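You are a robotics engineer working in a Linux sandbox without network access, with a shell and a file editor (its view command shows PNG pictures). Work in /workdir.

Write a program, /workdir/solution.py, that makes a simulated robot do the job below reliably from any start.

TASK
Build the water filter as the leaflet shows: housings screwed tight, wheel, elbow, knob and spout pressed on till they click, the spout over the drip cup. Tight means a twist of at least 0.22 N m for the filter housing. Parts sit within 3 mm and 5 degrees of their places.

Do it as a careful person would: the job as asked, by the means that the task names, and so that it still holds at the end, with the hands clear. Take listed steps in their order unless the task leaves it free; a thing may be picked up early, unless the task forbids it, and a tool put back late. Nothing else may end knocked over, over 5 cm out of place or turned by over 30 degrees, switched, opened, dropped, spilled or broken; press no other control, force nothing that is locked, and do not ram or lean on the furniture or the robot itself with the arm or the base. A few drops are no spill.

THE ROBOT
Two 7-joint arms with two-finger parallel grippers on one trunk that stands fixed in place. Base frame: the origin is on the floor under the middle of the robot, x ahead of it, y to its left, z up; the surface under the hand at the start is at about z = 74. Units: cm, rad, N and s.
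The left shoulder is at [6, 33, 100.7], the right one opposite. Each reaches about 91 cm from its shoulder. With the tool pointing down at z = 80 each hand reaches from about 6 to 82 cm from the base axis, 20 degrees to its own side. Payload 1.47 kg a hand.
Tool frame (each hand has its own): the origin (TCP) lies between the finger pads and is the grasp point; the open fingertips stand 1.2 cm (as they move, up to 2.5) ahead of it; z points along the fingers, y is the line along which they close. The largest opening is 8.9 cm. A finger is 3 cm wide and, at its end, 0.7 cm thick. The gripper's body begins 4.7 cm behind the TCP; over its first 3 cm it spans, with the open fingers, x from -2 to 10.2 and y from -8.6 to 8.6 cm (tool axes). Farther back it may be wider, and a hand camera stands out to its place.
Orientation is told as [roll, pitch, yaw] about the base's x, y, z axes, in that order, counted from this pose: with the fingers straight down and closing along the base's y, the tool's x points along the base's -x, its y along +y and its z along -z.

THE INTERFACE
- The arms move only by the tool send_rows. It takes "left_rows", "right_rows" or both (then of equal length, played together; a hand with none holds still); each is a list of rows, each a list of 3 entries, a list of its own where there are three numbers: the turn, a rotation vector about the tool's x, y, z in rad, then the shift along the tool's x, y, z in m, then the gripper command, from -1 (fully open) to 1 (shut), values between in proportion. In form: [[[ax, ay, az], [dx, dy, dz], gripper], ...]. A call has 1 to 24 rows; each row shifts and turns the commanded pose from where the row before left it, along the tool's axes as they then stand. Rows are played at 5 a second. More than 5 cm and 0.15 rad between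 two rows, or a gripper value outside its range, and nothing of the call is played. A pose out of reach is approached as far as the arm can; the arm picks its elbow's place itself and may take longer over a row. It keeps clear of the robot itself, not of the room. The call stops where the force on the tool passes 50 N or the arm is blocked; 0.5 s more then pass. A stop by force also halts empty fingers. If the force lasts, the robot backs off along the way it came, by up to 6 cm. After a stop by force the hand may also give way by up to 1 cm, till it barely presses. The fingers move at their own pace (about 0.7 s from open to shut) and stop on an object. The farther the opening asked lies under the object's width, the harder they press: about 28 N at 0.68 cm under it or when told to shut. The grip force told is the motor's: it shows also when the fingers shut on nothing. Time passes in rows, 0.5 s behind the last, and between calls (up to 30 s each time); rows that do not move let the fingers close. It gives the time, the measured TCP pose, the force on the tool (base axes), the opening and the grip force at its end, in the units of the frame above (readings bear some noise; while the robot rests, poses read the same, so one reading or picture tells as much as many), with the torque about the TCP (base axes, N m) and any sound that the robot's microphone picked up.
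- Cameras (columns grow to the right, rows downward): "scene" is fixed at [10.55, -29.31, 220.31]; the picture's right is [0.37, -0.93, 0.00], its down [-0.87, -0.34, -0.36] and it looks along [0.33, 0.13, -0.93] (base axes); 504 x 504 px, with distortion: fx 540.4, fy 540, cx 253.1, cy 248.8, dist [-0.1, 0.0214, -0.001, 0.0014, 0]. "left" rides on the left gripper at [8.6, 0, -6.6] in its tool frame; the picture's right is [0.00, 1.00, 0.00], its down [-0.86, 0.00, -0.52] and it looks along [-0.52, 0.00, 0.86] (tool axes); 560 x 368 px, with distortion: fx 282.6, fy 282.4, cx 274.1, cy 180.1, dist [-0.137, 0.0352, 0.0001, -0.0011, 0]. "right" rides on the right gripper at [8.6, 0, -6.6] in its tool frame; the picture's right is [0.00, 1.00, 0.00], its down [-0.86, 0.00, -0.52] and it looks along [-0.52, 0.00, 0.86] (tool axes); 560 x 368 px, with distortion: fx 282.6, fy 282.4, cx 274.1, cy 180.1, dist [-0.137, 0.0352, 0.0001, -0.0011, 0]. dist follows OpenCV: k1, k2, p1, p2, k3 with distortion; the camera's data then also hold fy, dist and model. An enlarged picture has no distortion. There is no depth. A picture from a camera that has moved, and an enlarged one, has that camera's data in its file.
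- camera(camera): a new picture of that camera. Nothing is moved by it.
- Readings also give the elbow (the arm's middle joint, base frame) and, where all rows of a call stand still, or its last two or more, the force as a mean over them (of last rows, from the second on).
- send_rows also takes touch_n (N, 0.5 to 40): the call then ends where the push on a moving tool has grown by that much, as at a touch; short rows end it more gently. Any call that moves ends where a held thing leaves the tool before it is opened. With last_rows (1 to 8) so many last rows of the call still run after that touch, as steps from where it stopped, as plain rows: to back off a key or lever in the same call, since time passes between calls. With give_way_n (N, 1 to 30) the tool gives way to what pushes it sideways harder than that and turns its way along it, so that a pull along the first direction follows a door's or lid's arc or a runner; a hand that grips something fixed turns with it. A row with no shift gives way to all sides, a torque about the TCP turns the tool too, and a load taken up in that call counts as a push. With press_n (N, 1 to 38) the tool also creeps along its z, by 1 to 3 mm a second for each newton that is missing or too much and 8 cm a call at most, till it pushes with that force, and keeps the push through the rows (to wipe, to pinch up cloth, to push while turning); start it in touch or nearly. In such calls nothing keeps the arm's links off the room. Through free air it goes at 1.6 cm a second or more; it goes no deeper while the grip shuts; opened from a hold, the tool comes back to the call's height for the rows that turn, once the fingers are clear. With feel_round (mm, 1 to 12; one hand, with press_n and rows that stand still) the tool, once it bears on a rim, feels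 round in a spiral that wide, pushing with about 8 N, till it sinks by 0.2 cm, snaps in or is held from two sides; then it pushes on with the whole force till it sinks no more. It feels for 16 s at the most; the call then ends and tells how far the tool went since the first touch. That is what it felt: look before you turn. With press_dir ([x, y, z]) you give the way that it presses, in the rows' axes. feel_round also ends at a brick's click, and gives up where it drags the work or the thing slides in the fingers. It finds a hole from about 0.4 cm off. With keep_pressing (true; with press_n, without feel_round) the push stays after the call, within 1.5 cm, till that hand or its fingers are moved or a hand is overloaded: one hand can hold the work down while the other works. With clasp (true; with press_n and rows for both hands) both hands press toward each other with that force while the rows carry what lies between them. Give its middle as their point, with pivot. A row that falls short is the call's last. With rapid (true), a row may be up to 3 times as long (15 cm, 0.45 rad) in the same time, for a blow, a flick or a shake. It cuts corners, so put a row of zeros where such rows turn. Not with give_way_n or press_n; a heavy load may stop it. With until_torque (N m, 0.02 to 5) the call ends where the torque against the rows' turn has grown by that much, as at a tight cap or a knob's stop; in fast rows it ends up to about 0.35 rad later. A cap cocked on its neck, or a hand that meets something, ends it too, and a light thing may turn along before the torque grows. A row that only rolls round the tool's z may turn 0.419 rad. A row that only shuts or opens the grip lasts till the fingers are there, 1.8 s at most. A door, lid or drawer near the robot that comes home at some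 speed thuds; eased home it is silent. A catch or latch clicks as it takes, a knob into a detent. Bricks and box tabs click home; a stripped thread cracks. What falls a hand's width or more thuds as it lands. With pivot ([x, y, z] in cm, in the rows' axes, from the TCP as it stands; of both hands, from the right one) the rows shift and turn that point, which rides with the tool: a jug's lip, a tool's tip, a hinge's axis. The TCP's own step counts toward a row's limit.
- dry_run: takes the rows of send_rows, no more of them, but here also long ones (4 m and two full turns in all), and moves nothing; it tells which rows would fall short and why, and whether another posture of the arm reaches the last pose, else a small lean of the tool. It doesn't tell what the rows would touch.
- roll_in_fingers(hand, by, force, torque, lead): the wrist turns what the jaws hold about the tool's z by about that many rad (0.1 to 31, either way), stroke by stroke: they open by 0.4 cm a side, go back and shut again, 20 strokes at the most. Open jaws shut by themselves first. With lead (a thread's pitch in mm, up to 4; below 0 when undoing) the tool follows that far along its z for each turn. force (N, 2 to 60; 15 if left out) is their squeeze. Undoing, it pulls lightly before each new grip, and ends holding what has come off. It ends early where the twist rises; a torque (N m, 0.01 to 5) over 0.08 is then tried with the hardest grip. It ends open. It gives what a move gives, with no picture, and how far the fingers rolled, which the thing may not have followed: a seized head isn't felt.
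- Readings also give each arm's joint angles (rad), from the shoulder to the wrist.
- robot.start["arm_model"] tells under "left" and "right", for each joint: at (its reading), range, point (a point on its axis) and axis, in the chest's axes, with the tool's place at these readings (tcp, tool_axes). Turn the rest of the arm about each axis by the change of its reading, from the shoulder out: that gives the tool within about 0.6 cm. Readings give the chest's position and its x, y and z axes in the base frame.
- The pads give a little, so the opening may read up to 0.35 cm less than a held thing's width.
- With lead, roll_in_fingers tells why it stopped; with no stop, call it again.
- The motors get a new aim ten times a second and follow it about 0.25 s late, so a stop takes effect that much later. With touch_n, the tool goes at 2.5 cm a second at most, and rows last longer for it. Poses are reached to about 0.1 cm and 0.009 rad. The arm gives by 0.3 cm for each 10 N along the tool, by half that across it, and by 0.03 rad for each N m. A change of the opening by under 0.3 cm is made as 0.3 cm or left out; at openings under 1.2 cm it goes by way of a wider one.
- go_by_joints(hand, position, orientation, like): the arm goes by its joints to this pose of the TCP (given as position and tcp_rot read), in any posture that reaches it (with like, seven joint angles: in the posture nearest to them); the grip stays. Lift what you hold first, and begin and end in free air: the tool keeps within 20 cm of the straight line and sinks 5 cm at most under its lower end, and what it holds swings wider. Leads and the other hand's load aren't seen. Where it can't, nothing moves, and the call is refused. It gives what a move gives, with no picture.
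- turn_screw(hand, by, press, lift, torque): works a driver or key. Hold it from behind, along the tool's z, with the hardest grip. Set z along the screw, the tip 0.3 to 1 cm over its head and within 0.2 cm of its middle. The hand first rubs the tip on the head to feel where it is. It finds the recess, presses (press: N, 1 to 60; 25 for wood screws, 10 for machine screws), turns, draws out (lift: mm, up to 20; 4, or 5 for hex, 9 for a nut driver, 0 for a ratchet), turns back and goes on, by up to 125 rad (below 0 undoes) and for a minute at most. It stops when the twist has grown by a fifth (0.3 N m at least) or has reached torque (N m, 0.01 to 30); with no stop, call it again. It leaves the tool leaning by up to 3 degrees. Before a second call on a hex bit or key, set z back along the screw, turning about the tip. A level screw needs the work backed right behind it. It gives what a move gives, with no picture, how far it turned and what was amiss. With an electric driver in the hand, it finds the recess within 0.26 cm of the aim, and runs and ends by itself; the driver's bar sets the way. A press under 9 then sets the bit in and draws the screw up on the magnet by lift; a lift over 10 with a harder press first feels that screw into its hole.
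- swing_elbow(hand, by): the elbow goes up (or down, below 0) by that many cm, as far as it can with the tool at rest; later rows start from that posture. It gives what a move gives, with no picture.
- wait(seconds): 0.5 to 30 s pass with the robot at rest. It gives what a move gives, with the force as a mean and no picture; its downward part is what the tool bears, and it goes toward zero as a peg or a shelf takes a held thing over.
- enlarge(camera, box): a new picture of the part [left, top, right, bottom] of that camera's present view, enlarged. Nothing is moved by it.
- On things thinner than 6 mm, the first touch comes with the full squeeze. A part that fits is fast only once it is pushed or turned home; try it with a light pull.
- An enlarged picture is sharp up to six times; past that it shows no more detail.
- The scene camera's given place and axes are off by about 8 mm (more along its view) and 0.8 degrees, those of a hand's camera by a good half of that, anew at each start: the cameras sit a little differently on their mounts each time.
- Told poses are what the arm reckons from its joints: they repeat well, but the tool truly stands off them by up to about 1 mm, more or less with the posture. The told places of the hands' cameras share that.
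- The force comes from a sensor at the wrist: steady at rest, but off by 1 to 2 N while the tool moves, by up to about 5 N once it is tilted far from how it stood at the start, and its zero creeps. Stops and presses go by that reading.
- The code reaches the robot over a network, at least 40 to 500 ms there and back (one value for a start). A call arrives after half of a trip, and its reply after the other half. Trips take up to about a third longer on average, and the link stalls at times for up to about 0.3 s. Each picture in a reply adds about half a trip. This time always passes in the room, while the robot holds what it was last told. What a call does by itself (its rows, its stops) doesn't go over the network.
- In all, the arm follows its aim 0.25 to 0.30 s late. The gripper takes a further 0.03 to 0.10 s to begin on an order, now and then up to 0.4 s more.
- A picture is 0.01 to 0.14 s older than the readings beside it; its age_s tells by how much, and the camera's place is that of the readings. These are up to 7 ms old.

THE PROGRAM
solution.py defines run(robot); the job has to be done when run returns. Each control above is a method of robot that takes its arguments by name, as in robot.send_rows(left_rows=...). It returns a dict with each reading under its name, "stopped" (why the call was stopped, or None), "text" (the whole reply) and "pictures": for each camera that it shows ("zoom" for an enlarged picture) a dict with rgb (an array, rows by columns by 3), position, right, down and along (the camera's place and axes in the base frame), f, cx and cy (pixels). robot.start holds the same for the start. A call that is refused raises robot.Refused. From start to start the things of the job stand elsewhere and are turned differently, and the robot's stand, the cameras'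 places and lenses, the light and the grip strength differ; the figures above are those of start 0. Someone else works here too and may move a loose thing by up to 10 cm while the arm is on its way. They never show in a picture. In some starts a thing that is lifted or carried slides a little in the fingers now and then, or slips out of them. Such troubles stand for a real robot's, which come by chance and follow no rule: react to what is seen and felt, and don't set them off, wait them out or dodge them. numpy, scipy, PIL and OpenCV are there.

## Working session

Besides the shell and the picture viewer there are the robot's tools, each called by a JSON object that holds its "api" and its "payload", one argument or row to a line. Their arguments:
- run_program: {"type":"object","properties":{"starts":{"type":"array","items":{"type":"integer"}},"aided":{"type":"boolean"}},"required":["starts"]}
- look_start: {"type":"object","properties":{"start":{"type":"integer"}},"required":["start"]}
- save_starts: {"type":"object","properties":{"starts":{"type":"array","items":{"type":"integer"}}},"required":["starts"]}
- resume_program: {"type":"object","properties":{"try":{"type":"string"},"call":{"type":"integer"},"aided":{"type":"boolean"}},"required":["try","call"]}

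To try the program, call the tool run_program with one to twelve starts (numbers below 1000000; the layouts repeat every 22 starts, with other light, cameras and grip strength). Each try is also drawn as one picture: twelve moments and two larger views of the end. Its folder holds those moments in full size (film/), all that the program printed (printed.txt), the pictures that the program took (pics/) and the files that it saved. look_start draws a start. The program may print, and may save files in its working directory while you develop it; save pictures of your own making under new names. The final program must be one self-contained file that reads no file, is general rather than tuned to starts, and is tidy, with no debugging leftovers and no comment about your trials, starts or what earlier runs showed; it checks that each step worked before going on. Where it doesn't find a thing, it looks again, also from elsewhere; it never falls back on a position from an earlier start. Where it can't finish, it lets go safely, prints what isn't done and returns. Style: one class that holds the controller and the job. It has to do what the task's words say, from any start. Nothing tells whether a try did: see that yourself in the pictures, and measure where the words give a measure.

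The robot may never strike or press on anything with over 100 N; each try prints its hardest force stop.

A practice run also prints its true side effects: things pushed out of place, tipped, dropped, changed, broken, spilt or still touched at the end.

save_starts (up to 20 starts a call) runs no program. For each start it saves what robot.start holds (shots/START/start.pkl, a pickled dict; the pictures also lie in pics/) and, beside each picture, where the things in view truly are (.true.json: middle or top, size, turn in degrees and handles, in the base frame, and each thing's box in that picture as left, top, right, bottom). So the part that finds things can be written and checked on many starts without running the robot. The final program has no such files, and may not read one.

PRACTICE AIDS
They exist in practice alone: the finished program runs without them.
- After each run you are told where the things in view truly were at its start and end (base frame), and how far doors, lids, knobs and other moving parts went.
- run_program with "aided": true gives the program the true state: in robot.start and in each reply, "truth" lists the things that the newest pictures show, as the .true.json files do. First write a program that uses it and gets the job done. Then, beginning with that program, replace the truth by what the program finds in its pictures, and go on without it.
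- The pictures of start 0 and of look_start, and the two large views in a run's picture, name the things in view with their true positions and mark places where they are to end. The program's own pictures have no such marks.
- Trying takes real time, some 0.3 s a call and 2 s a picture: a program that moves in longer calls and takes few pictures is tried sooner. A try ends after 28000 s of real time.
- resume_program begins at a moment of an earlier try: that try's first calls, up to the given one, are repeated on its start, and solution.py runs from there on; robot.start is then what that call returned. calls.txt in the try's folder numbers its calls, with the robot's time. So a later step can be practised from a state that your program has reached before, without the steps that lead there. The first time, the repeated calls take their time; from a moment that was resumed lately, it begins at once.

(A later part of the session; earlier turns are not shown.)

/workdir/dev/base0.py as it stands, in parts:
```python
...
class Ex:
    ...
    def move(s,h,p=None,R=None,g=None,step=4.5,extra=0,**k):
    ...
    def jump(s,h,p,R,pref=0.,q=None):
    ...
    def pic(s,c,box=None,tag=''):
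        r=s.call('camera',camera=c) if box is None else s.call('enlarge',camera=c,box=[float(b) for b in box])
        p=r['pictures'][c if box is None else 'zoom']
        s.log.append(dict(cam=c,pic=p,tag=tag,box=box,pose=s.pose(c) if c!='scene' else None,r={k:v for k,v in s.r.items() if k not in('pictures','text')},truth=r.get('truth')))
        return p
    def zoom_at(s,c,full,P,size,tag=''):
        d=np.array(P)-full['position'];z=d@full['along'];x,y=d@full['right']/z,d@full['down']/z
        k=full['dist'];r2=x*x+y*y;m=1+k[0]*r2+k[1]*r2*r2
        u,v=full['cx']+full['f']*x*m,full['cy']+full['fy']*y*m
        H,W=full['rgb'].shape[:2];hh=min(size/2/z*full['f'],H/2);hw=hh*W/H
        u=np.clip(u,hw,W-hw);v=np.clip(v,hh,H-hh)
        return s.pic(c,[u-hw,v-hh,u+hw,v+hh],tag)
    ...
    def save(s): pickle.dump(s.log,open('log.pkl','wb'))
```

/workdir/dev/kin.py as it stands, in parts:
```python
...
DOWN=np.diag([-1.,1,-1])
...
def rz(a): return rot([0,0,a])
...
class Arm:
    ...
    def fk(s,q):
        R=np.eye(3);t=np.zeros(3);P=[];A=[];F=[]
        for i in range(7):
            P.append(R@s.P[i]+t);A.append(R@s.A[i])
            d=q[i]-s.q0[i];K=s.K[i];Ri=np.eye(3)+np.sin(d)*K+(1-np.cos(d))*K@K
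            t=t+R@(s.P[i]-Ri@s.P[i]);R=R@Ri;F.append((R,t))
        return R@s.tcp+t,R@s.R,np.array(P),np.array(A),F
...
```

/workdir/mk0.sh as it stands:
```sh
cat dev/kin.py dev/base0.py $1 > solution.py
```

```bash
cd /workdir; head -20 runs/005_start0/printed.txt | cut -c1-230; ls runs/005_start0; for i in 1 2 3; do head -1 runs/005_start$i/printed.txt; done
```

```text
/workdir/runs/005_start0 True 2 1798211466.498447
like [ 0.275 -0.252 -0.     2.065  0.     1.328 -2.867]
jump t 2.0 dt 0.6 [44.98, -22.0, 105.01] [0.002, -0.002, 0.0] q [0.286, -0.253, -0.01, 2.066, -0.002, 1.326, -2.866] elb [3.88, -33.69, 130.39] F [-0.2, 0.0, 0.0] M [-0.01, -0.04, 0.0] gap 8.88 0.1 | None []
move t 4.9 dt 0.6 [44.96, -22.0, 105.0] [0.002, -0.002, 0.0] q [0.288, -0.255, -0.012, 2.068, -0.002, 1.325, -2.864] elb [3.8, -33.7, 130.4] F [-0.2, 0.1, 0.0] M [-0.01, -0.03, 0.0] gap 8.88 0.0 | None []
move t 6.1 dt 0.3 [45.03, -21.97, 95.03] [0.002, -0.002, 0.0] q [0.291, -0.194, -0.017, 2.299, -0.003, 1.035, -2.864] elb [5.49, -33.19, 130.5] F [-0.1, 0.0, -0.1] M [-0.01, -0.04, -0.01] gap 8.88 0.1 | None []
move t 7.3 dt 0.6 [44.98, -22.05, 104.98] [0.002, -0.003, 0.0] q [0.295, -0.255, -0.019, 2.07, -0.003, 1.323, -2.862] elb [3.8, -33.79, 130.42] F [-0.1, 0.3, -0.4] M [-0.04, -0.02, 0.0] gap 8.88 0.1 | None []
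move t 8.6 dt 0.3 [55.13, -22.0, 105.01] [0.001, 0.0, 0.0] q [0.269, 0.08, -0.052, 1.709, 0.005, 1.353, -2.925] elb [13.39, -31.2, 129.5] F [-0.1, -0.1, 0.1] M [0.01, -0.04, 0.0] gap 8.88 0.1 | None []
move t 9.8 dt 0.3 [44.88, -22.01, 104.96] [0.002, -0.005, 0.0] q [0.295, -0.26, -0.017, 2.073, -0.005, 1.321, -2.862] elb [3.7, -33.8, 130.41] F [-0.7, 0.1, -0.4] M [-0.02, -0.09, -0.01] gap 8.88 0.1 | None []
move t 10.6 dt 0.2 [45.01, -21.94, 105.02] [-0.002, 0.005, 0.0] q [0.295, -0.244, -0.017, 2.056, -0.005, 1.335, -2.862] elb [4.11, -33.71, 130.42] F [0.3, 0.3, -0.1] M [-0.04, 0.02, -0.01] gap 8.88 0.0 | None []
move t 11.4 dt 0.2 [44.99, -22.06, 105.01] [0.002, -0.004, 0.0] q [0.293, -0.255, -0.019, 2.068, -0.003, 1.325, -2.864] elb [3.81, -33.8, 130.39] F [0.1, 0.1, -0.3] M [-0.02, 0.0, 0.0] gap 8.88 0.1 | None []
move t 14.2 dt 0.9 [45.01, -21.95, 104.95] [0.0, -0.001, -1.499] q [0.141, -0.251, 0.119, 2.065, 0.028, 1.328, -1.391] elb [3.7, -32.7, 130.41] F [-0.2, 0.2, -0.3] M [-0.02, -0.04, 0.0] gap 8.88 0.0 | None []
move t 17.0 dt 0.8 [45.03, -21.99, 104.98] [0.0, 0.004, 0.002] q [0.311, -0.246, -0.031, 2.059, -0.007, 1.332, -2.862] elb [4.1, -33.79, 130.38] F [-0.1, 0.3, -0.4] M [-0.05, -0.01, -0.01] gap 8.88 0.1 | None []
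like [-0.301 -0.291  0.5    2.063  0.142  1.338 -2.993]
jump t 18.5 dt 0.6 [45.0, -21.99, 105.01] [0.003, -0.001, 0.0] q [-0.25, -0.286, 0.456, 2.065, 0.131, 1.333, -2.983] elb [2.89, -29.81, 130.1] F [-0.4, -0.1, 0.1] M [0.01, -0.06, 0.01] gap 8.88 0.3 | None []
move t 19.7 dt 0.4 [45.01, -22.05, 94.98] [0.0, 0.004, 0.0] q [-0.22, -0.215, 0.469, 2.295, 0.112, 1.045, -2.96] elb [4.89, -30.3, 130.29] F [-0.2, 0.2, 0.0] M [-0.03, -0.02, 0.0] gap 8.88 0.0 | None []
move t 20.9 dt 0.4 [44.95, -21.98, 104.92] [0.0, 0.0, -0.002] q [-0.202, -0.279, 0.417, 2.066, 0.115, 1.333, -2.967] elb [3.01, -30.2, 130.19] F [-0.2, -0.1, -0.5] M [0.01, -0.03, 0.0] gap 8.88 0.0 | None []
move t 23.0 dt 0.6 [54.99, -21.92, 105.16] [0.0, 0.002, 0.0] q [-0.197, 0.086, 0.442, 1.705, -0.038, 1.36, -2.89] elb [13.52, -32.19, 129.49] F [-0.1, -0.1, 0.0] M [0.02, -0.01, -0.01] gap 8.88 0.0 | None []
move t 24.2 dt 0.5 [44.93, -22.06, 104.88] [0.0, 0.0, -0.002] q [-0.258, -0.288, 0.463, 2.068, 0.131, 1.333, -2.983] elb [2.91, -29.81, 130.11] F [0.1, 0.1, -0.2] M [-0.01, 0.03, -0.01] gap 8.88 0.0 | None []
like [-0.236 -0.623 -0.     2.356 -0.     1.408  2.905]
jump t 31.3 dt 2.0 [34.95, 39.99, 104.98] [0.005, -0.002, -0.002] q [-0.248, -0.627, 0.01, 2.358, 0.002, 1.407, 2.901] elb [-6.49, 29.81, 127.49] F [0.1, 0.0, 0.0] M [0.02, 0.03, 0.0] gap 8.88 0.1 | None []
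calls.txt
film
film.png
log.pkl
pics
printed.txt
solution.py
/workdir/runs/005_start1 True 2 1798211466.9562688
/workdir/runs/005_start2 True 2 1798211466.9268343
/workdir/runs/005_start3 True 2 1798211466.9732804
```

```bash
cd /workdir; cat > dev/e2.py <<'E'
def run(robot):
    s=Ex(robot)
    import sys;sys.stdout=open('out.txt','w')
    def look(h,c,t,yaw,pref=0.):
        c=np.array(c,float);a=np.array(t,float)-c;a/=np.linalg.norm(a)
        r=rz(yaw)@np.array([0,1.,0]);r-=a*(r@a);r/=np.linalg.norm(r);d=np.cross(a,r)
        Cw=np.c_[r,d,a];Ct=np.array([[0,1,0],[-.857,0,-.516],[-.516,0,.857]]).T
        R=Cw@Ct.T
        R=Rot.from_matrix(R).as_matrix()
        if s.jump(h,c-R@np.array([8.6,0,-6.6]),R,pref): return s.pic(h)
    s.jump('left',[28,36,108],DOWN,0.)
    look('right',[40,-22,116],[54,-24,74],0,.3)
    look('right',[62,-30,112],[82,-30,74],0,.3)
    look('right',[45,-5,116],[60,-5,74],0,0)
    s.jump('right',[30,-28,108],DOWN,0.3)
    s.pic('scene')
    look('left',[40,22,116],[54,24,74],0,0)
    look('left',[62,28,112],[82,28,74],0,0)
    look('left',[45,5,116],[60,5,74],0,0)
    s.save();sys.stdout.flush()
E
sh mk0.sh dev/e2.py
```

```text
(no output)
```

{"api": "run_program", "payload": {
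  "starts": [16,0]
}}

```text
start 16: the program ran to its end; ended at 31 s after 11 calls; force stops 0; side effects: none; picture: runs/006_start16/film.png
truly, at the start (base frame, cm): water filter base middle [61.4, -3.5, 76.4], turned -90.0 degrees; sealing ring middle [55.9, 35.8, 75.4], turned 96.0 degrees; sediment cartridge middle [46.7, 25.7, 77.5], turned -172.0 degrees; cartridge cap middle [45.6, -21.6, 75.1], turned 37.0 degrees; sealing ring middle [56.7, 28.4, 75.4], turned 96.0 degrees; carbon cartridge middle [44.3, 7.4, 77.5], turned -143.0 degrees; cartridge cap middle [62.5, -37.4, 75.1], turned 173.0 degrees; sealing ring middle [57.5, 20.9, 75.4], turned 96.0 degrees; mineral cartridge middle [66.7, 24.2, 77.5], turned -71.0 degrees; cartridge cap middle [81.2, -36.7, 75.1], turned -125.0 degrees; top bar middle [73.4, -10.5, 75.4], turned -93.0 degrees; spout collar middle [88.0, -28.2, 75.0], turned -15.0 degrees; drip cup middle [54.9, -38.0, 75.1], turned -3.0 degrees; drip grid middle [45.6, -47.0, 75.3], turned 8.0 degrees; filter housing middle [68.3, 33.6, 76.7], turned -3.0 degrees; filter housing middle [82.4, 29.9, 76.7], turned 101.0 degrees
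truly, at the end (base frame, cm): water filter base middle [61.4, -3.5, 76.4], turned -90.0 degrees; sealing ring middle [55.9, 35.8, 75.4], turned 96.0 degrees; sediment cartridge middle [46.7, 25.7, 77.5], turned -172.0 degrees; cartridge cap middle [45.6, -21.6, 75.1], turned 37.0 degrees; sealing ring middle [56.7, 28.4, 75.4], turned 96.0 degrees; carbon cartridge middle [44.3, 7.4, 77.5], turned -143.0 degrees; cartridge cap middle [62.5, -37.4, 75.1], turned 173.0 degrees; sealing ring middle [57.5, 20.9, 75.4], turned 96.0 degrees; mineral cartridge middle [66.7, 24.2, 77.5], turned -71.0 degrees; cartridge cap middle [81.2, -36.7, 75.1], turned -125.0 degrees; top bar middle [73.4, -10.5, 75.4], turned -93.0 degrees; spout collar middle [88.0, -28.2, 75.0], turned -15.0 degrees; drip cup middle [54.9, -38.0, 75.1], turned -3.0 degrees; drip grid middle [45.6, -47.0, 75.3], turned 8.0 degrees; filter housing middle [68.3, 33.6, 76.7], turned -3.0 degrees; filter housing middle [82.4, 29.9, 76.7], turned 101.0 degrees

start 0: the program ran to its end; ended at 28 s after 11 calls; force stops 0; side effects: none; picture: runs/006_start0/film.png
truly, at the start (base frame, cm): water filter base middle [62.9, -14.2, 76.4], turned -86.0 degrees; sealing ring middle [47.8, 28.2, 75.4], turned 95.0 degrees; sediment cartridge middle [92.6, 25.4, 77.5], turned 107.0 degrees; cartridge cap middle [86.9, -40.4, 75.1], turned -107.0 degrees; sealing ring middle [48.5, 20.7, 75.4], turned 95.0 degrees; carbon cartridge middle [46.1, -0.8, 77.5], turned 16.0 degrees; cartridge cap middle [48.0, -47.4, 75.1], turned -41.0 degrees; sealing ring middle [49.1, 13.3, 75.4], turned 95.0 degrees; mineral cartridge middle [70.4, 26.5, 77.5], turned 25.0 degrees; cartridge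 cap middle [56.3, -50.3, 75.1], turned -76.0 degrees; top bar middle [75.4, -13.5, 75.4], turned -90.0 degrees; spout collar middle [47.6, -25.9, 75.0], turned -167.0 degrees; drip cup middle [40.2, -13.4, 75.1], turned 115.0 degrees; drip grid middle [86.0, -51.9, 75.3], turned 15.0 degrees; filter housing middle [65.8, 19.6, 76.7], turned 3.0 degrees; filter housing middle [70.3, 10.4, 76.7], turned 9.0 degrees
truly, at the end (base frame, cm): water filter base middle [62.9, -14.2, 76.4], turned -86.0 degrees; sealing ring middle [47.8, 28.2, 75.4], turned 95.0 degrees; sediment cartridge middle [92.6, 25.4, 77.5], turned 107.0 degrees; cartridge cap middle [86.9, -40.4, 75.1], turned -107.0 degrees; sealing ring middle [48.5, 20.7, 75.4], turned 95.0 degrees; carbon cartridge middle [46.1, -0.8, 77.5], turned 16.0 degrees; cartridge cap middle [48.0, -47.4, 75.1], turned -41.0 degrees; sealing ring middle [49.1, 13.3, 75.4], turned 95.0 degrees; mineral cartridge middle [70.4, 26.5, 77.5], turned 25.0 degrees; cartridge cap middle [56.3, -50.3, 75.1], turned -76.0 degrees; top bar middle [75.4, -13.5, 75.4], turned -90.0 degrees; spout collar middle [47.6, -25.9, 75.0], turned -167.0 degrees; drip cup middle [40.2, -13.4, 75.1], turned 115.0 degrees; drip grid middle [86.0, -51.9, 75.3], turned 15.0 degrees; filter housing middle [65.8, 19.6, 76.7], turned 3.0 degrees; filter housing middle [70.3, 10.4, 76.7], turned 9.0 degrees
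```

```bash
cd /workdir; cat > dev/mont.py <<'E'
import sys,pickle,numpy as np,cv2
def mont(ims,cols,out,gain=True,scale=1,labels=None):
    H=max(i.shape[0] for i in ims);W=max(i.shape[1] for i in ims)
    rows=(len(ims)+cols-1)//cols;M=np.zeros((rows*H,cols*W,3),np.uint8)
    for k,i in enumerate(ims):
        if gain: i=np.clip(i*min(2.2,235/max(30,np.percentile(i,99.5))),0,255).astype(np.uint8)
        i=np.ascontiguousarray(i)
        if labels: cv2.putText(i,str(labels[k]),(3,14),0,.5,(255,255,0),1)
        M[k//cols*H:k//cols*H+i.shape[0],k%cols*W:k%cols*W+i.shape[1]]=i
    if scale!=1:M=cv2.resize(M,None,fx=scale,fy=scale,interpolation=cv2.INTER_AREA if scale<1 else cv2.INTER_CUBIC)
    cv2.imwrite(out,M[...,::-1])
if __name__=='__main__':
    L=pickle.load(open(sys.argv[1]+'/log.pkl','rb'))
    idx=eval(sys.argv[2]) if len(sys.argv)>2 else [i for i in range(len(L)) if L[i]['cam']!='scene']
    mont([L[i]['pic']['rgb'] for i in idx],int(sys.argv[3]) if len(sys.argv)>3 else 3,sys.argv[4] if len(sys.argv)>4 else '/workdir/v/a.png',labels=[f"{i} {L[i]['tag']}" for i in idx])
E
grep -v like runs/006_start16/out.txt | cut -c1-200; python3 dev/mont.py runs/006_start16
```

```text
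jump t 7.3 dt 1.8 [28.0, 36.0, 108.02] [-0.003, 0.0, 0.002] q [-0.18, -0.88, 0.023, 2.407, 0.023, 1.616, 2.979] elb [-12.9, 29.39, 123.4] F [-0.1, 0.0, 0.2] M [0.0, 0.0, -0.01] gap 8.87 0.1 | None []
jump t 8.9 dt 0.6 [46.96, -22.42, 107.71] [-0.044, 0.22, -0.026] q [0.056, 0.005, 0.187, 1.688, 0.016, 1.672, -2.876] elb [11.3, -31.7, 130.01] F [-0.3, -0.2, 0.3] M [0.03, -0.06, 0.0] gap 8.87 0.1 | 
no ik [ 70.20660581 -30.         104.91680714]
jump t 11.7 dt 0.6 [52.17, -5.11, 107.88] [-0.002, 0.197, 0.0] q [0.468, 0.407, 0.044, 1.161, 0.079, 1.745, -2.625] elb [20.6, -25.37, 125.5] F [-0.1, -0.1, 0.3] M [0.03, -0.02, 0.0] gap 8.87 0.0 | No
jump t 20.2 dt 1.9 [30.02, -27.98, 108.01] [0.004, 0.0, 0.002] q [-0.337, -0.86, 0.318, 2.358, 0.244, 1.618, 3.026] elb [-11.39, -25.2, 123.6] F [-0.3, -0.1, 0.1] M [0.0, -0.04, -0.01] gap 8.87 0.0 | 
jump t 28.1 dt 1.9 [46.98, 22.47, 107.67] [0.042, 0.222, 0.028] q [0.291, 0.007, -0.051, 1.688, 0.017, 1.672, -2.878] elb [11.3, 31.71, 130.0] F [-0.4, 0.2, 0.3] M [-0.03, -0.05, 0.0] gap 8.87 0.1 | N
no ik [ 70.20660581  28.         104.91680714]
jump t 30.3 dt 0.5 [52.1, 4.98, 107.76] [0.002, 0.199, -0.002] q [0.442, 0.408, 0.086, 1.162, 0.065, 1.744, -2.615] elb [20.69, 25.6, 125.5] F [-0.2, -0.2, 0.1] M [0.03, -0.03, -0.02] gap 8.87 0.1 | N
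```

View /workdir/v/a.png

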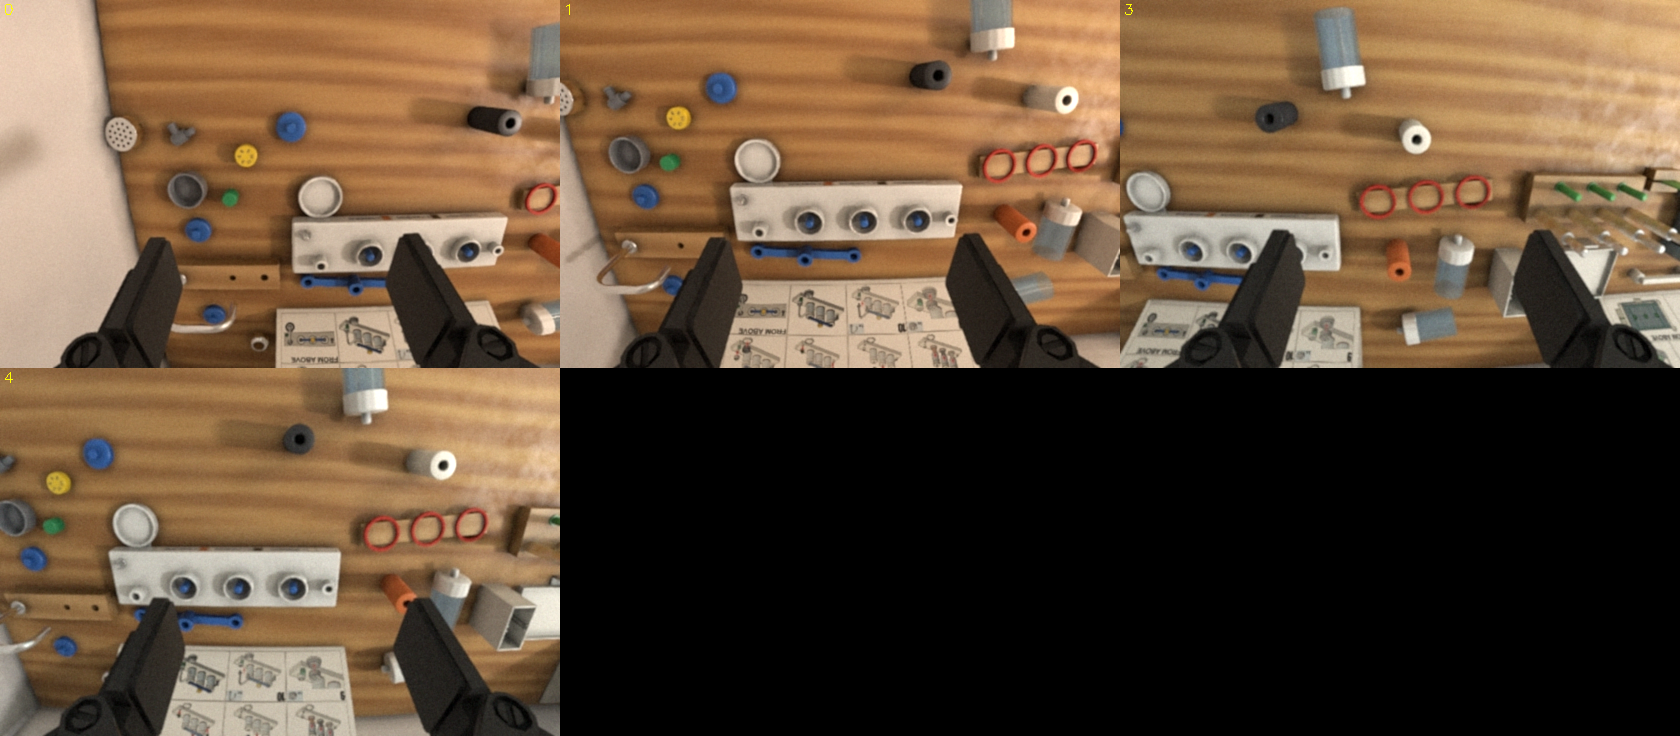

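```bash
cd /workdir; cat > dev/cam.py <<'E'
import numpy as np,cv2,pickle
def KD(p): return np.array([[p['f'],0,p['cx']],[0,p.get('fy',p['f']),p['cy']],[0,0,1.]]),np.array(p.get('dist',np.zeros(5)),float)
def axes(p): return np.c_[p['right'],p['down'],p['along']]
def ray(p,uv):
    K,D=KD(p);n=cv2.undistortPoints(np.array(uv,float).reshape(-1,1,2),K,D).reshape(-1,2)
    return np.c_[n,np.ones(len(n))]@axes(p).T
def plane(p,uv,z=74.):
    d=ray(p,uv);return p['position']+d*((z-p['position'][2])/d[:,2:])
def proj(p,P):
    K,D=KD(p);X=(np.array(P,float).reshape(-1,3)-p['position'])@axes(p)
    return cv2.projectPoints(X,np.zeros(3),np.zeros(3),K,D)[0].reshape(-1,2)
def load(d): return pickle.load(open('/workdir/runs/'+d+'/log.pkl','rb'))
E
cd dev; python3 -c "
from cam import *
np.set_printoptions(precision=1,suppress=True)
L=load('006_start16');p=L[0]['pic']
print('elbow,wheel,knob,grid',plane(p,[[180,132],[246,155],[230,198],[120,133]],75.5))
print('wall',plane(p,[[98,5],[112,130],[140,255]]))
print('block',plane(p,[[280,265],[280,289],[264,278],[233,278],[184,279]],76.5))
print('leaflet',plane(p,[[276,309],[490,301]]))
p=L[4]['pic'];print('leaflet',plane(p,[[345,279],[200,280]]),'back wall',plane(p,[[380,347]]))
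print(plane(p,[[513,185],[490,215],[510,280],[515,145]]))
"
```

```text
elbow,wheel,knob,grid [[ 46.1 -37.8  75.5]
 [ 49.7 -28.1  75.5]
 [ 56.5 -30.9  75.5]
 [ 45.9 -47.5  75.5]]
wall [[ 27.3 -49.1  74. ]
 [ 45.6 -49.7  74. ]
 [ 68.6 -49.   74. ]]
block [[ 68.2 -23.2  76.5]
 [ 73.2 -23.2  76.5]
 [ 70.9 -25.9  76.5]
 [ 71.  -31.3  76.5]
 [ 71.6 -40.1  76.5]]
leaflet [[ 80.2 -24.1  74. ]
 [ 79.5  18.5  74. ]]
leaflet [[79.6 18.2 74. ]
 [79.9 -8.8 74. ]] back wall [[98.9 28.3 74. ]]
[[60.9 47.  74. ]
 [66.7 44.  74. ]
 [81.8 53.6 74. ]
 [53.8 45.2 74. ]]
```

```bash
cd /workdir; cat > dev/e3.py <<'E'
def run(robot):
    s=Ex(robot)
    import sys;sys.stdout=open('out.txt','w')
    def look(h,t,dist,az,el,pref=0.,flip=False):
        # camera comes from azimuth az (0: from the robot), elevation el
        t=np.array(t,float)
        a=rz(az)@np.array([np.cos(el),0,-np.sin(el)]);c=t-a*dist
        r=rz(az)@np.array([0,1.,0])*(-1 if flip else 1);d=np.cross(a,r)
        a2=a*np.cos(.25)+d*np.sin(.25);d=np.cross(a2,r)
        Cw=np.c_[r,d,a2];Ct=np.array([[0,1,0],[-.857,0,-.516],[-.516,0,.857]]).T
        R=Rot.from_matrix(Cw@Ct.T).as_matrix()
        if s.jump(h,c-R@np.array([8.6,0,-6.6]),R,pref): return s.pic(h,tag='full')
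    s.jump('left',[28,36,108],DOWN,0.)
    B={'c1':([64.5,5.7,78],8),'c2':([64.5,-2.6,78],8),'c3':([64.5,-10.9,78],8),'sock':([66,-17.5,78],5),'stem':([61,-19,78],4),'holder':([56,-17.5,75],9),'inlet':([64.5,12,78],4)}
    P={'elbow':([46,-37.6,75],5),'wheel':([49.7,-28,75],4),'knob':([56.4,-30.8,75],4),'grid':([45.6,-47,75.3],7),'cap':([45.6,-21.6,75],6),'cup':([54.9,-38,75],8)}
    h='right'
    for az,el,d in((0,1.25,24),(0,.45,26),(1.5,1.1,24),(-1.3,1.0,24)):
        f=look(h,[62,-12,77],d,az,el,.2)
        if f is None:continue
        for k,(p,z) in B.items():
            if k in('c1',) : continue
            s.zoom_at(h,f,p,z,k)
    for az,el,d in((0,1.3,22),(-.3,.45,24),(-1.2,.8,24)):
        f=look(h,[50,-32,75],d,az,el,.3)
        if f is None:continue
        for k,(p,z) in P.items(): s.zoom_at(h,f,p,z,k)
    f=look(h,[75,-34,80],30,0,.6,.3)
    s.zoom_at(h,f,[73,-37,83],26,'spout');s.zoom_at(h,f,[71,-41,78],7,'spout');s.zoom_at(h,f,[88,-28.2,75],5,'collar')
    s.save();sys.stdout.flush()
E
sh mk0.sh dev/e3.py
```

```text
(no output)
```

{"api": "run_program", "payload": {
  "starts": [16]
}}

```text
start 16: the program ran to its end; ended at 49 s after 54 calls; force stops 0; side effects: none; picture: runs/007_start16/film.png
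truly, at the start (base frame, cm): water filter base middle [61.4, -3.5, 76.4], turned -90.0 degrees; sealing ring middle [55.9, 35.8, 75.4], turned 96.0 degrees; sediment cartridge middle [46.7, 25.7, 77.5], turned -172.0 degrees; cartridge cap middle [45.6, -21.6, 75.1], turned 37.0 degrees; sealing ring middle [56.7, 28.4, 75.4], turned 96.0 degrees; carbon cartridge middle [44.3, 7.4, 77.5], turned -143.0 degrees; cartridge cap middle [62.5, -37.4, 75.1], turned 173.0 degrees; sealing ring middle [57.5, 20.9, 75.4], turned 96.0 degrees; mineral cartridge middle [66.7, 24.2, 77.5], turned -71.0 degrees; cartridge cap middle [81.2, -36.7, 75.1], turned -125.0 degrees; top bar middle [73.4, -10.5, 75.4], turned -93.0 degrees; spout collar middle [88.0, -28.2, 75.0], turned -15.0 degrees; drip cup middle [54.9, -38.0, 75.1], turned -3.0 degrees; drip grid middle [45.6, -47.0, 75.3], turned 8.0 degrees; filter housing middle [68.3, 33.6, 76.7], turned -3.0 degrees; filter housing middle [82.4, 29.9, 76.7], turned 101.0 degrees
truly, at the end (base frame, cm): water filter base middle [61.4, -3.5, 76.4], turned -90.0 degrees; sealing ring middle [55.9, 35.8, 75.4], turned 96.0 degrees; sediment cartridge middle [46.7, 25.7, 77.5], turned -172.0 degrees; cartridge cap middle [45.6, -21.6, 75.1], turned 37.0 degrees; sealing ring middle [56.7, 28.4, 75.4], turned 96.0 degrees; carbon cartridge middle [44.3, 7.4, 77.5], turned -143.0 degrees; cartridge cap middle [62.5, -37.4, 75.1], turned 173.0 degrees; sealing ring middle [57.5, 20.9, 75.4], turned 96.0 degrees; mineral cartridge middle [66.7, 24.2, 77.5], turned -71.0 degrees; cartridge cap middle [81.2, -36.7, 75.1], turned -125.0 degrees; top bar middle [73.4, -10.5, 75.4], turned -93.0 degrees; spout collar middle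 [88.0, -28.2, 75.0], turned -15.0 degrees; drip cup middle [54.9, -38.0, 75.1], turned -3.0 degrees; drip grid middle [45.6, -47.0, 75.3], turned 8.0 degrees; filter housing middle [68.3, 33.6, 76.7], turned -3.0 degrees; filter housing middle [82.4, 29.9, 76.7], turned 101.0 degrees
```

```bash
cd /workdir; grep -v like runs/007_start16/out.txt | cut -c1-70,170-300; python3 dev/mont.py runs/007_start16 "range(0,14)" 4;python3 dev/mont.py runs/007_start16 "range(21,len(L))" 4 v/b.png
```

```text
jump t 7.3 dt 2.4 [27.95, 35.99, 108.0] [0.0, 0.0, -0.004] q [-0.178, 01, -0.01] gap 8.87 0.1 | None []
jump t 9.2 dt 0.8 [63.26, -11.98, 93.46] [0.0, -0.029, 0.0] q [0.187, .05, 0.0] gap 8.87 0.1 | None []
jump t 14.6 dt 0.7 [49.16, -11.96, 90.14] [0.004, -0.831, -0.003] q [00.01, 0.02, 0.02] gap 8.87 0.0 | None []
jump t 21.4 dt 1.2 [61.91, -13.22, 93.48] [0.0, -0.178, 1.498] q [0.16 -0.04, 0.0] gap 8.87 0.0 | None []
jump t 28.5 dt 1.3 [61.23, -9.18, 93.21] [-0.002, -0.276, -1.3] q [0.305, 0.0, 0.01] gap 8.87 0.1 | None []
no ik [ 52.57341348 -32.          89.41774342]
jump t 34.0 dt 0.9 [39.5, -28.78, 87.34] [0.004, -0.829, -0.302] q [-0 [0.02, -0.01, 0.03] gap 8.87 0.0 | None []
jump t 39.0 dt 0.7 [47.8, -26.3, 90.28] [0.0, -0.482, -1.199] q [0.051 0.0, 0.03] gap 8.87 0.0 | None []
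jump t 47.4 dt 1.7 [61.05, -34.02, 97.16] [-0.005, -0.681, 0.0] q [-0., -0.09, 0.06] gap 8.87 0.0 | None []
```

View /workdir/v/a.png

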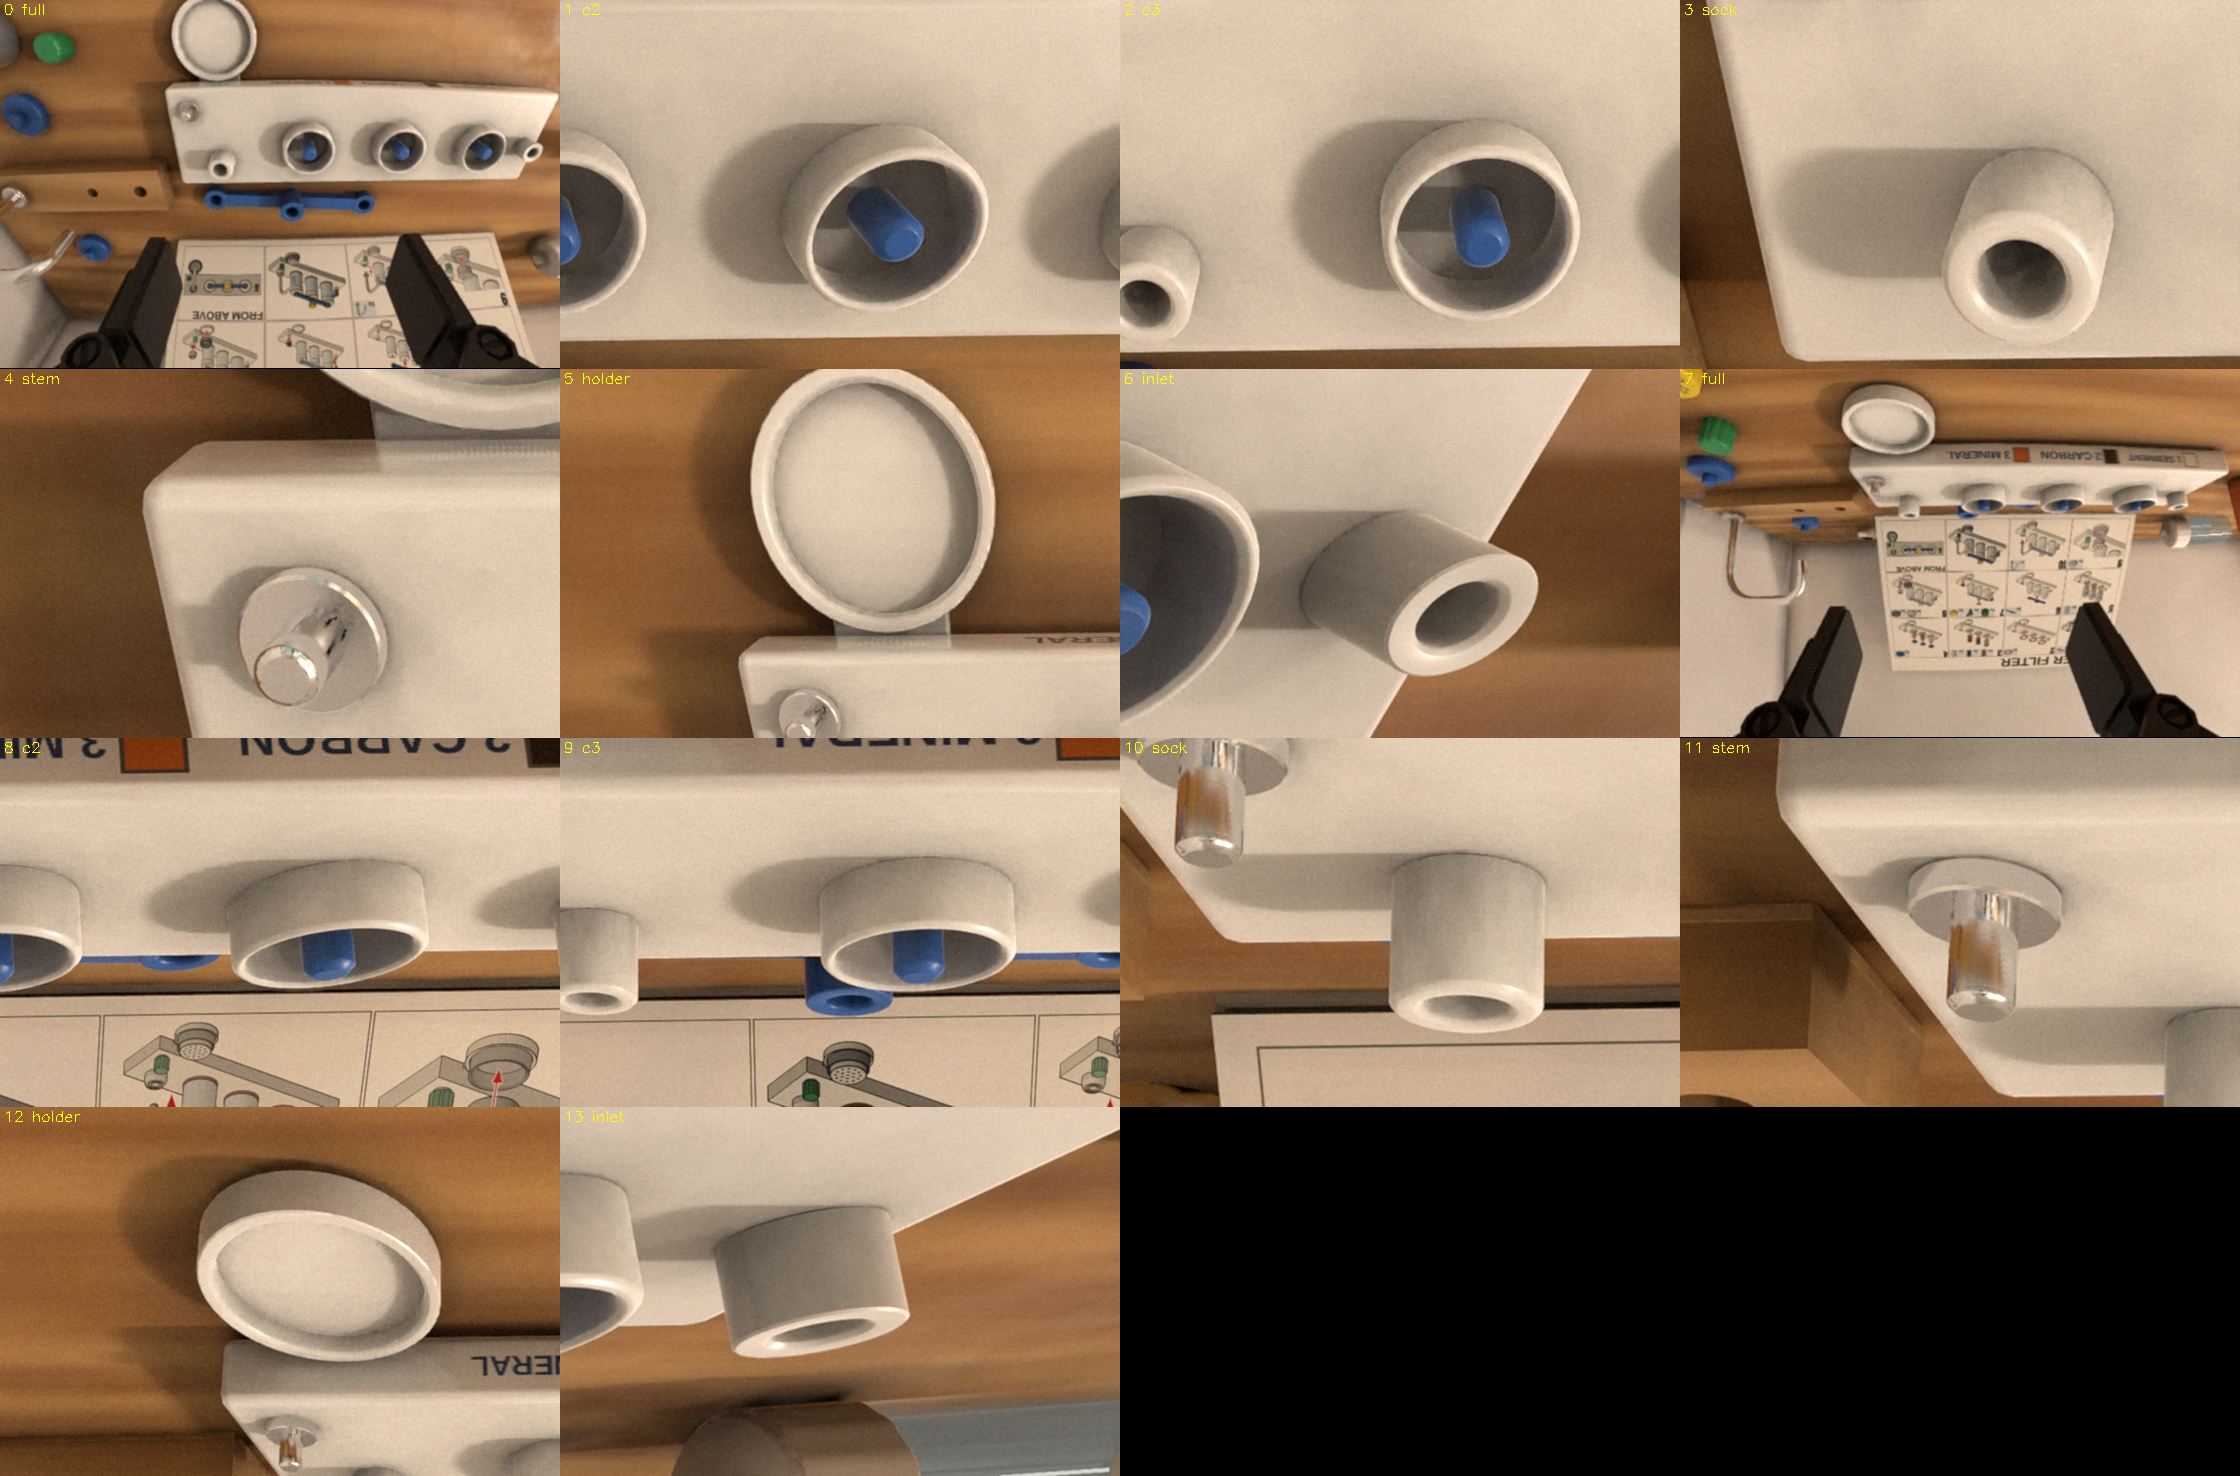

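```bash
cd /workdir; python3 -c "
import sys;sys.path.insert(0,'dev')
from mont import *
L=pickle.load(open('runs/007_start16/log.pkl','rb'))
idx=list(range(35,len(L)));print(len(L))
mont([L[i]['pic']['rgb'][::-1,::-1] for i in idx if L[i]['tag']!='full'],4,'v/b.png',scale=.8,labels=[f'{i} '+L[i]['tag'] for i in idx if L[i]['tag']!='full'])
idx=list(range(29,35))
mont([L[i]['pic']['rgb'][::-1,::-1] for i in idx],3,'v/a.png',scale=.8,labels=idx)
"
```

```text
46
```

View /workdir/v/b.png

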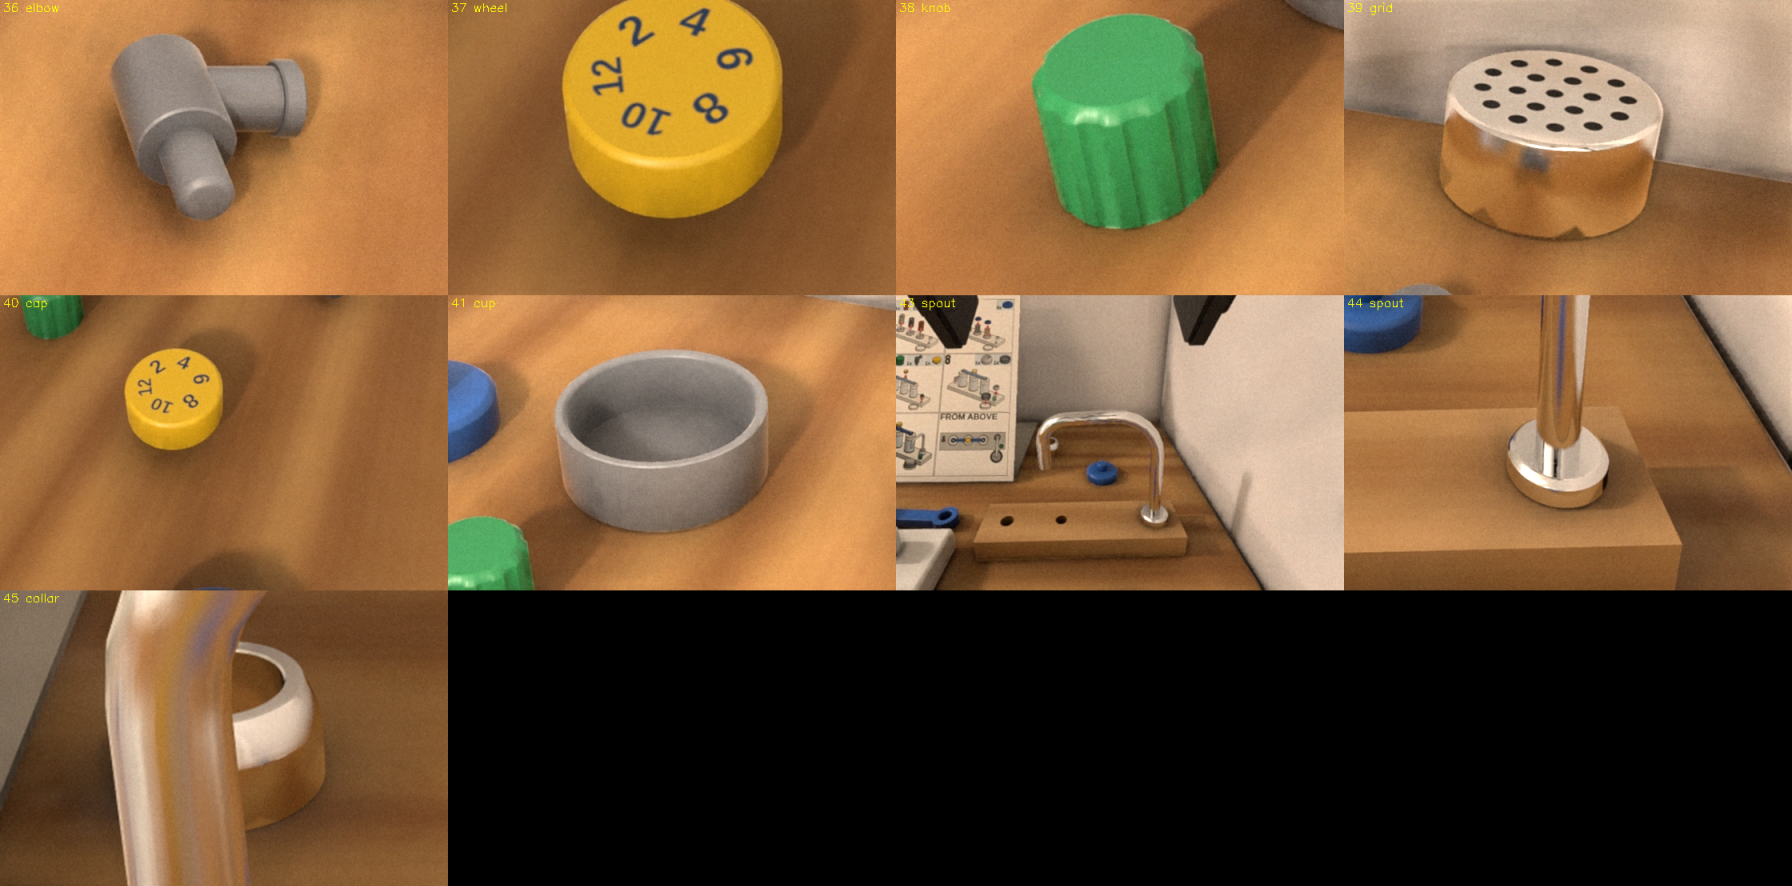

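View /workdir/v/a.png

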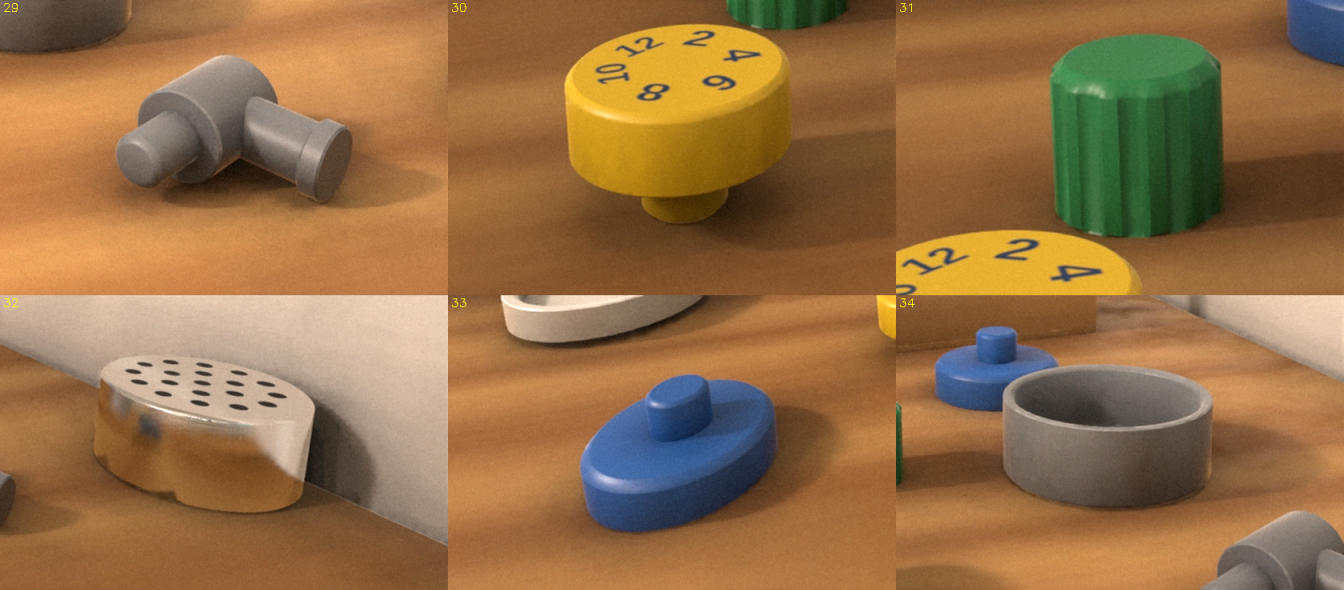

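```bash
cd /workdir; cat > dev/e4.py <<'E'
def run(robot):
    s=Ex(robot)
    import sys;sys.stdout=open('out.txt','w')
    def look(h,t,dist,az,el,pref=0.,flip=False):
        t=np.array(t,float)
        a=rz(az)@np.array([np.cos(el),0,-np.sin(el)]);c=t-a*dist
        r=rz(az)@np.array([0,1.,0])*(-1 if flip else 1);d=np.cross(a,r)
        a2=a*np.cos(.25)+d*np.sin(.25);d=np.cross(a2,r)
        Cw=np.c_[r,d,a2];Ct=np.array([[0,1,0],[-.857,0,-.516],[-.516,0,.857]]).T
        R=Rot.from_matrix(Cw@Ct.T).as_matrix()
        if s.jump(h,c-R@np.array([8.6,0,-6.6]),R,pref): return s.pic(h,tag='full')
    # left-hand things
    h='left'
    f=look(h,[57,25,76],26,0,1.2)
    for k,p,z in(('ring',[56.7,28.4,75.4],7),('sed',[46.7,25.7,78],10),('min',[66.7,24.2,78],10),('hous',[68.3,33.6,76.7],13)): s.zoom_at(h,f,p,z,k)
    f=look(h,[57,27,76],28,0.2,.5)
    for k,p,z in(('ring',[56.7,28.4,75.4],7),('sed',[46.7,25.7,78],10),('min',[66.7,24.2,78],10),('hous',[68.3,33.6,76.7],11)): s.zoom_at(h,f,p,z,k)
    f=look(h,[35,17,77],22,-1.3,1.0)
    s.zoom_at(h,f,[35,17,77],11,'hous')
    f=look(h,[35,17,77],24,-2.9,.8)
    if f: s.zoom_at(h,f,[35,17,77],11,'hous')
    s.jump('right',[45,-15,100],DOWN,0.)
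    f=look(h,[45,-15,108],42,-np.pi/2,0.12)
    for g in(-1,.2):
      for yaw in(0,-np.pi/2,-np.pi):
        s.move('right',[45,-15,100],rz(yaw)@DOWN,g,extra=3)
        f=s.pic(h,tag='hand');s.zoom_at(h,f,[45,-15,108],26,'hand');s.zoom_at(h,f,[45,-15,102],12,'hand')
      s.move('right',[45,-15,100],rz(-np.pi/2)@DOWN)
    s.pic('scene')
    s.save();sys.stdout.flush()
E
sh mk0.sh dev/e4.py
cat > dev/ov.py <<'E'
from kin import *;from cam import *;from mont import mont
import pickle
def spheres(arm,q):
    p,R,P,A,F=arm.fk(q);sh,el,wr,fl=P[1],P[3],P[5],P[6]
    out=[]
    def seg(a,b,r,n): out.extend((a+(b-a)*t,r) for t in np.linspace(0,1,n))
    up=P[2]-sh;fore=A[4]*np.sign(A[4]@(wr-el))
    s4=np.cross(el-sh,wr-el);s4=A[3]*np.sign(A[3]@s4)   # +y when reaching forward
    s6=A[5]*np.sign(A[5]@arm.A[5]*0+1)*np.sign(arm.A[5][1])
    s2=A[1]*np.sign(arm.A[1][1])
    seg(sh,sh+s2*7,6.2,2);seg(sh+s2*3,P[2],6,5)
    seg(el,el-s4*7.5,5.2,3)
    root=wr-fore*34.25
    seg(el-s4*7,root+fore*14,5.2,4)
    seg(root+fore*14,wr-fore*13,5,3)
    seg(wr-fore*13-s6*2,wr-s6*6,4.5,4)
    seg(wr,wr-s6*3,4.8,2)
    seg(fl-R[:,2]*11,fl+R[:,2]*1,4.6,4)
    return out
if __name__=='__main__':
    ims=[]
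    for s in(0,4,10,12,14,19):
        st=pickle.load(open(f'../shots/{s}/start.pkl','rb'));p=st['pictures']['scene'];im=cv2.resize(p['rgb'],None,fx=1.3,fy=1.3)
        for h in('left','right'):
            a=Arm(st,h)
            for c,r in spheres(a,a.q0):
                z=(c-p['position'])@p['along'];u=proj(p,c)[0]*1.3
                if abs(u).max()<2000:cv2.circle(im,tuple(int(v) for v in u),int(r/z*p['f']*1.3),(255,0,0),1)
        ims.append(im)
    mont(ims,3,'../v/a.png')
E
cd dev; python3 ov.py
```

```text
(no output)
```

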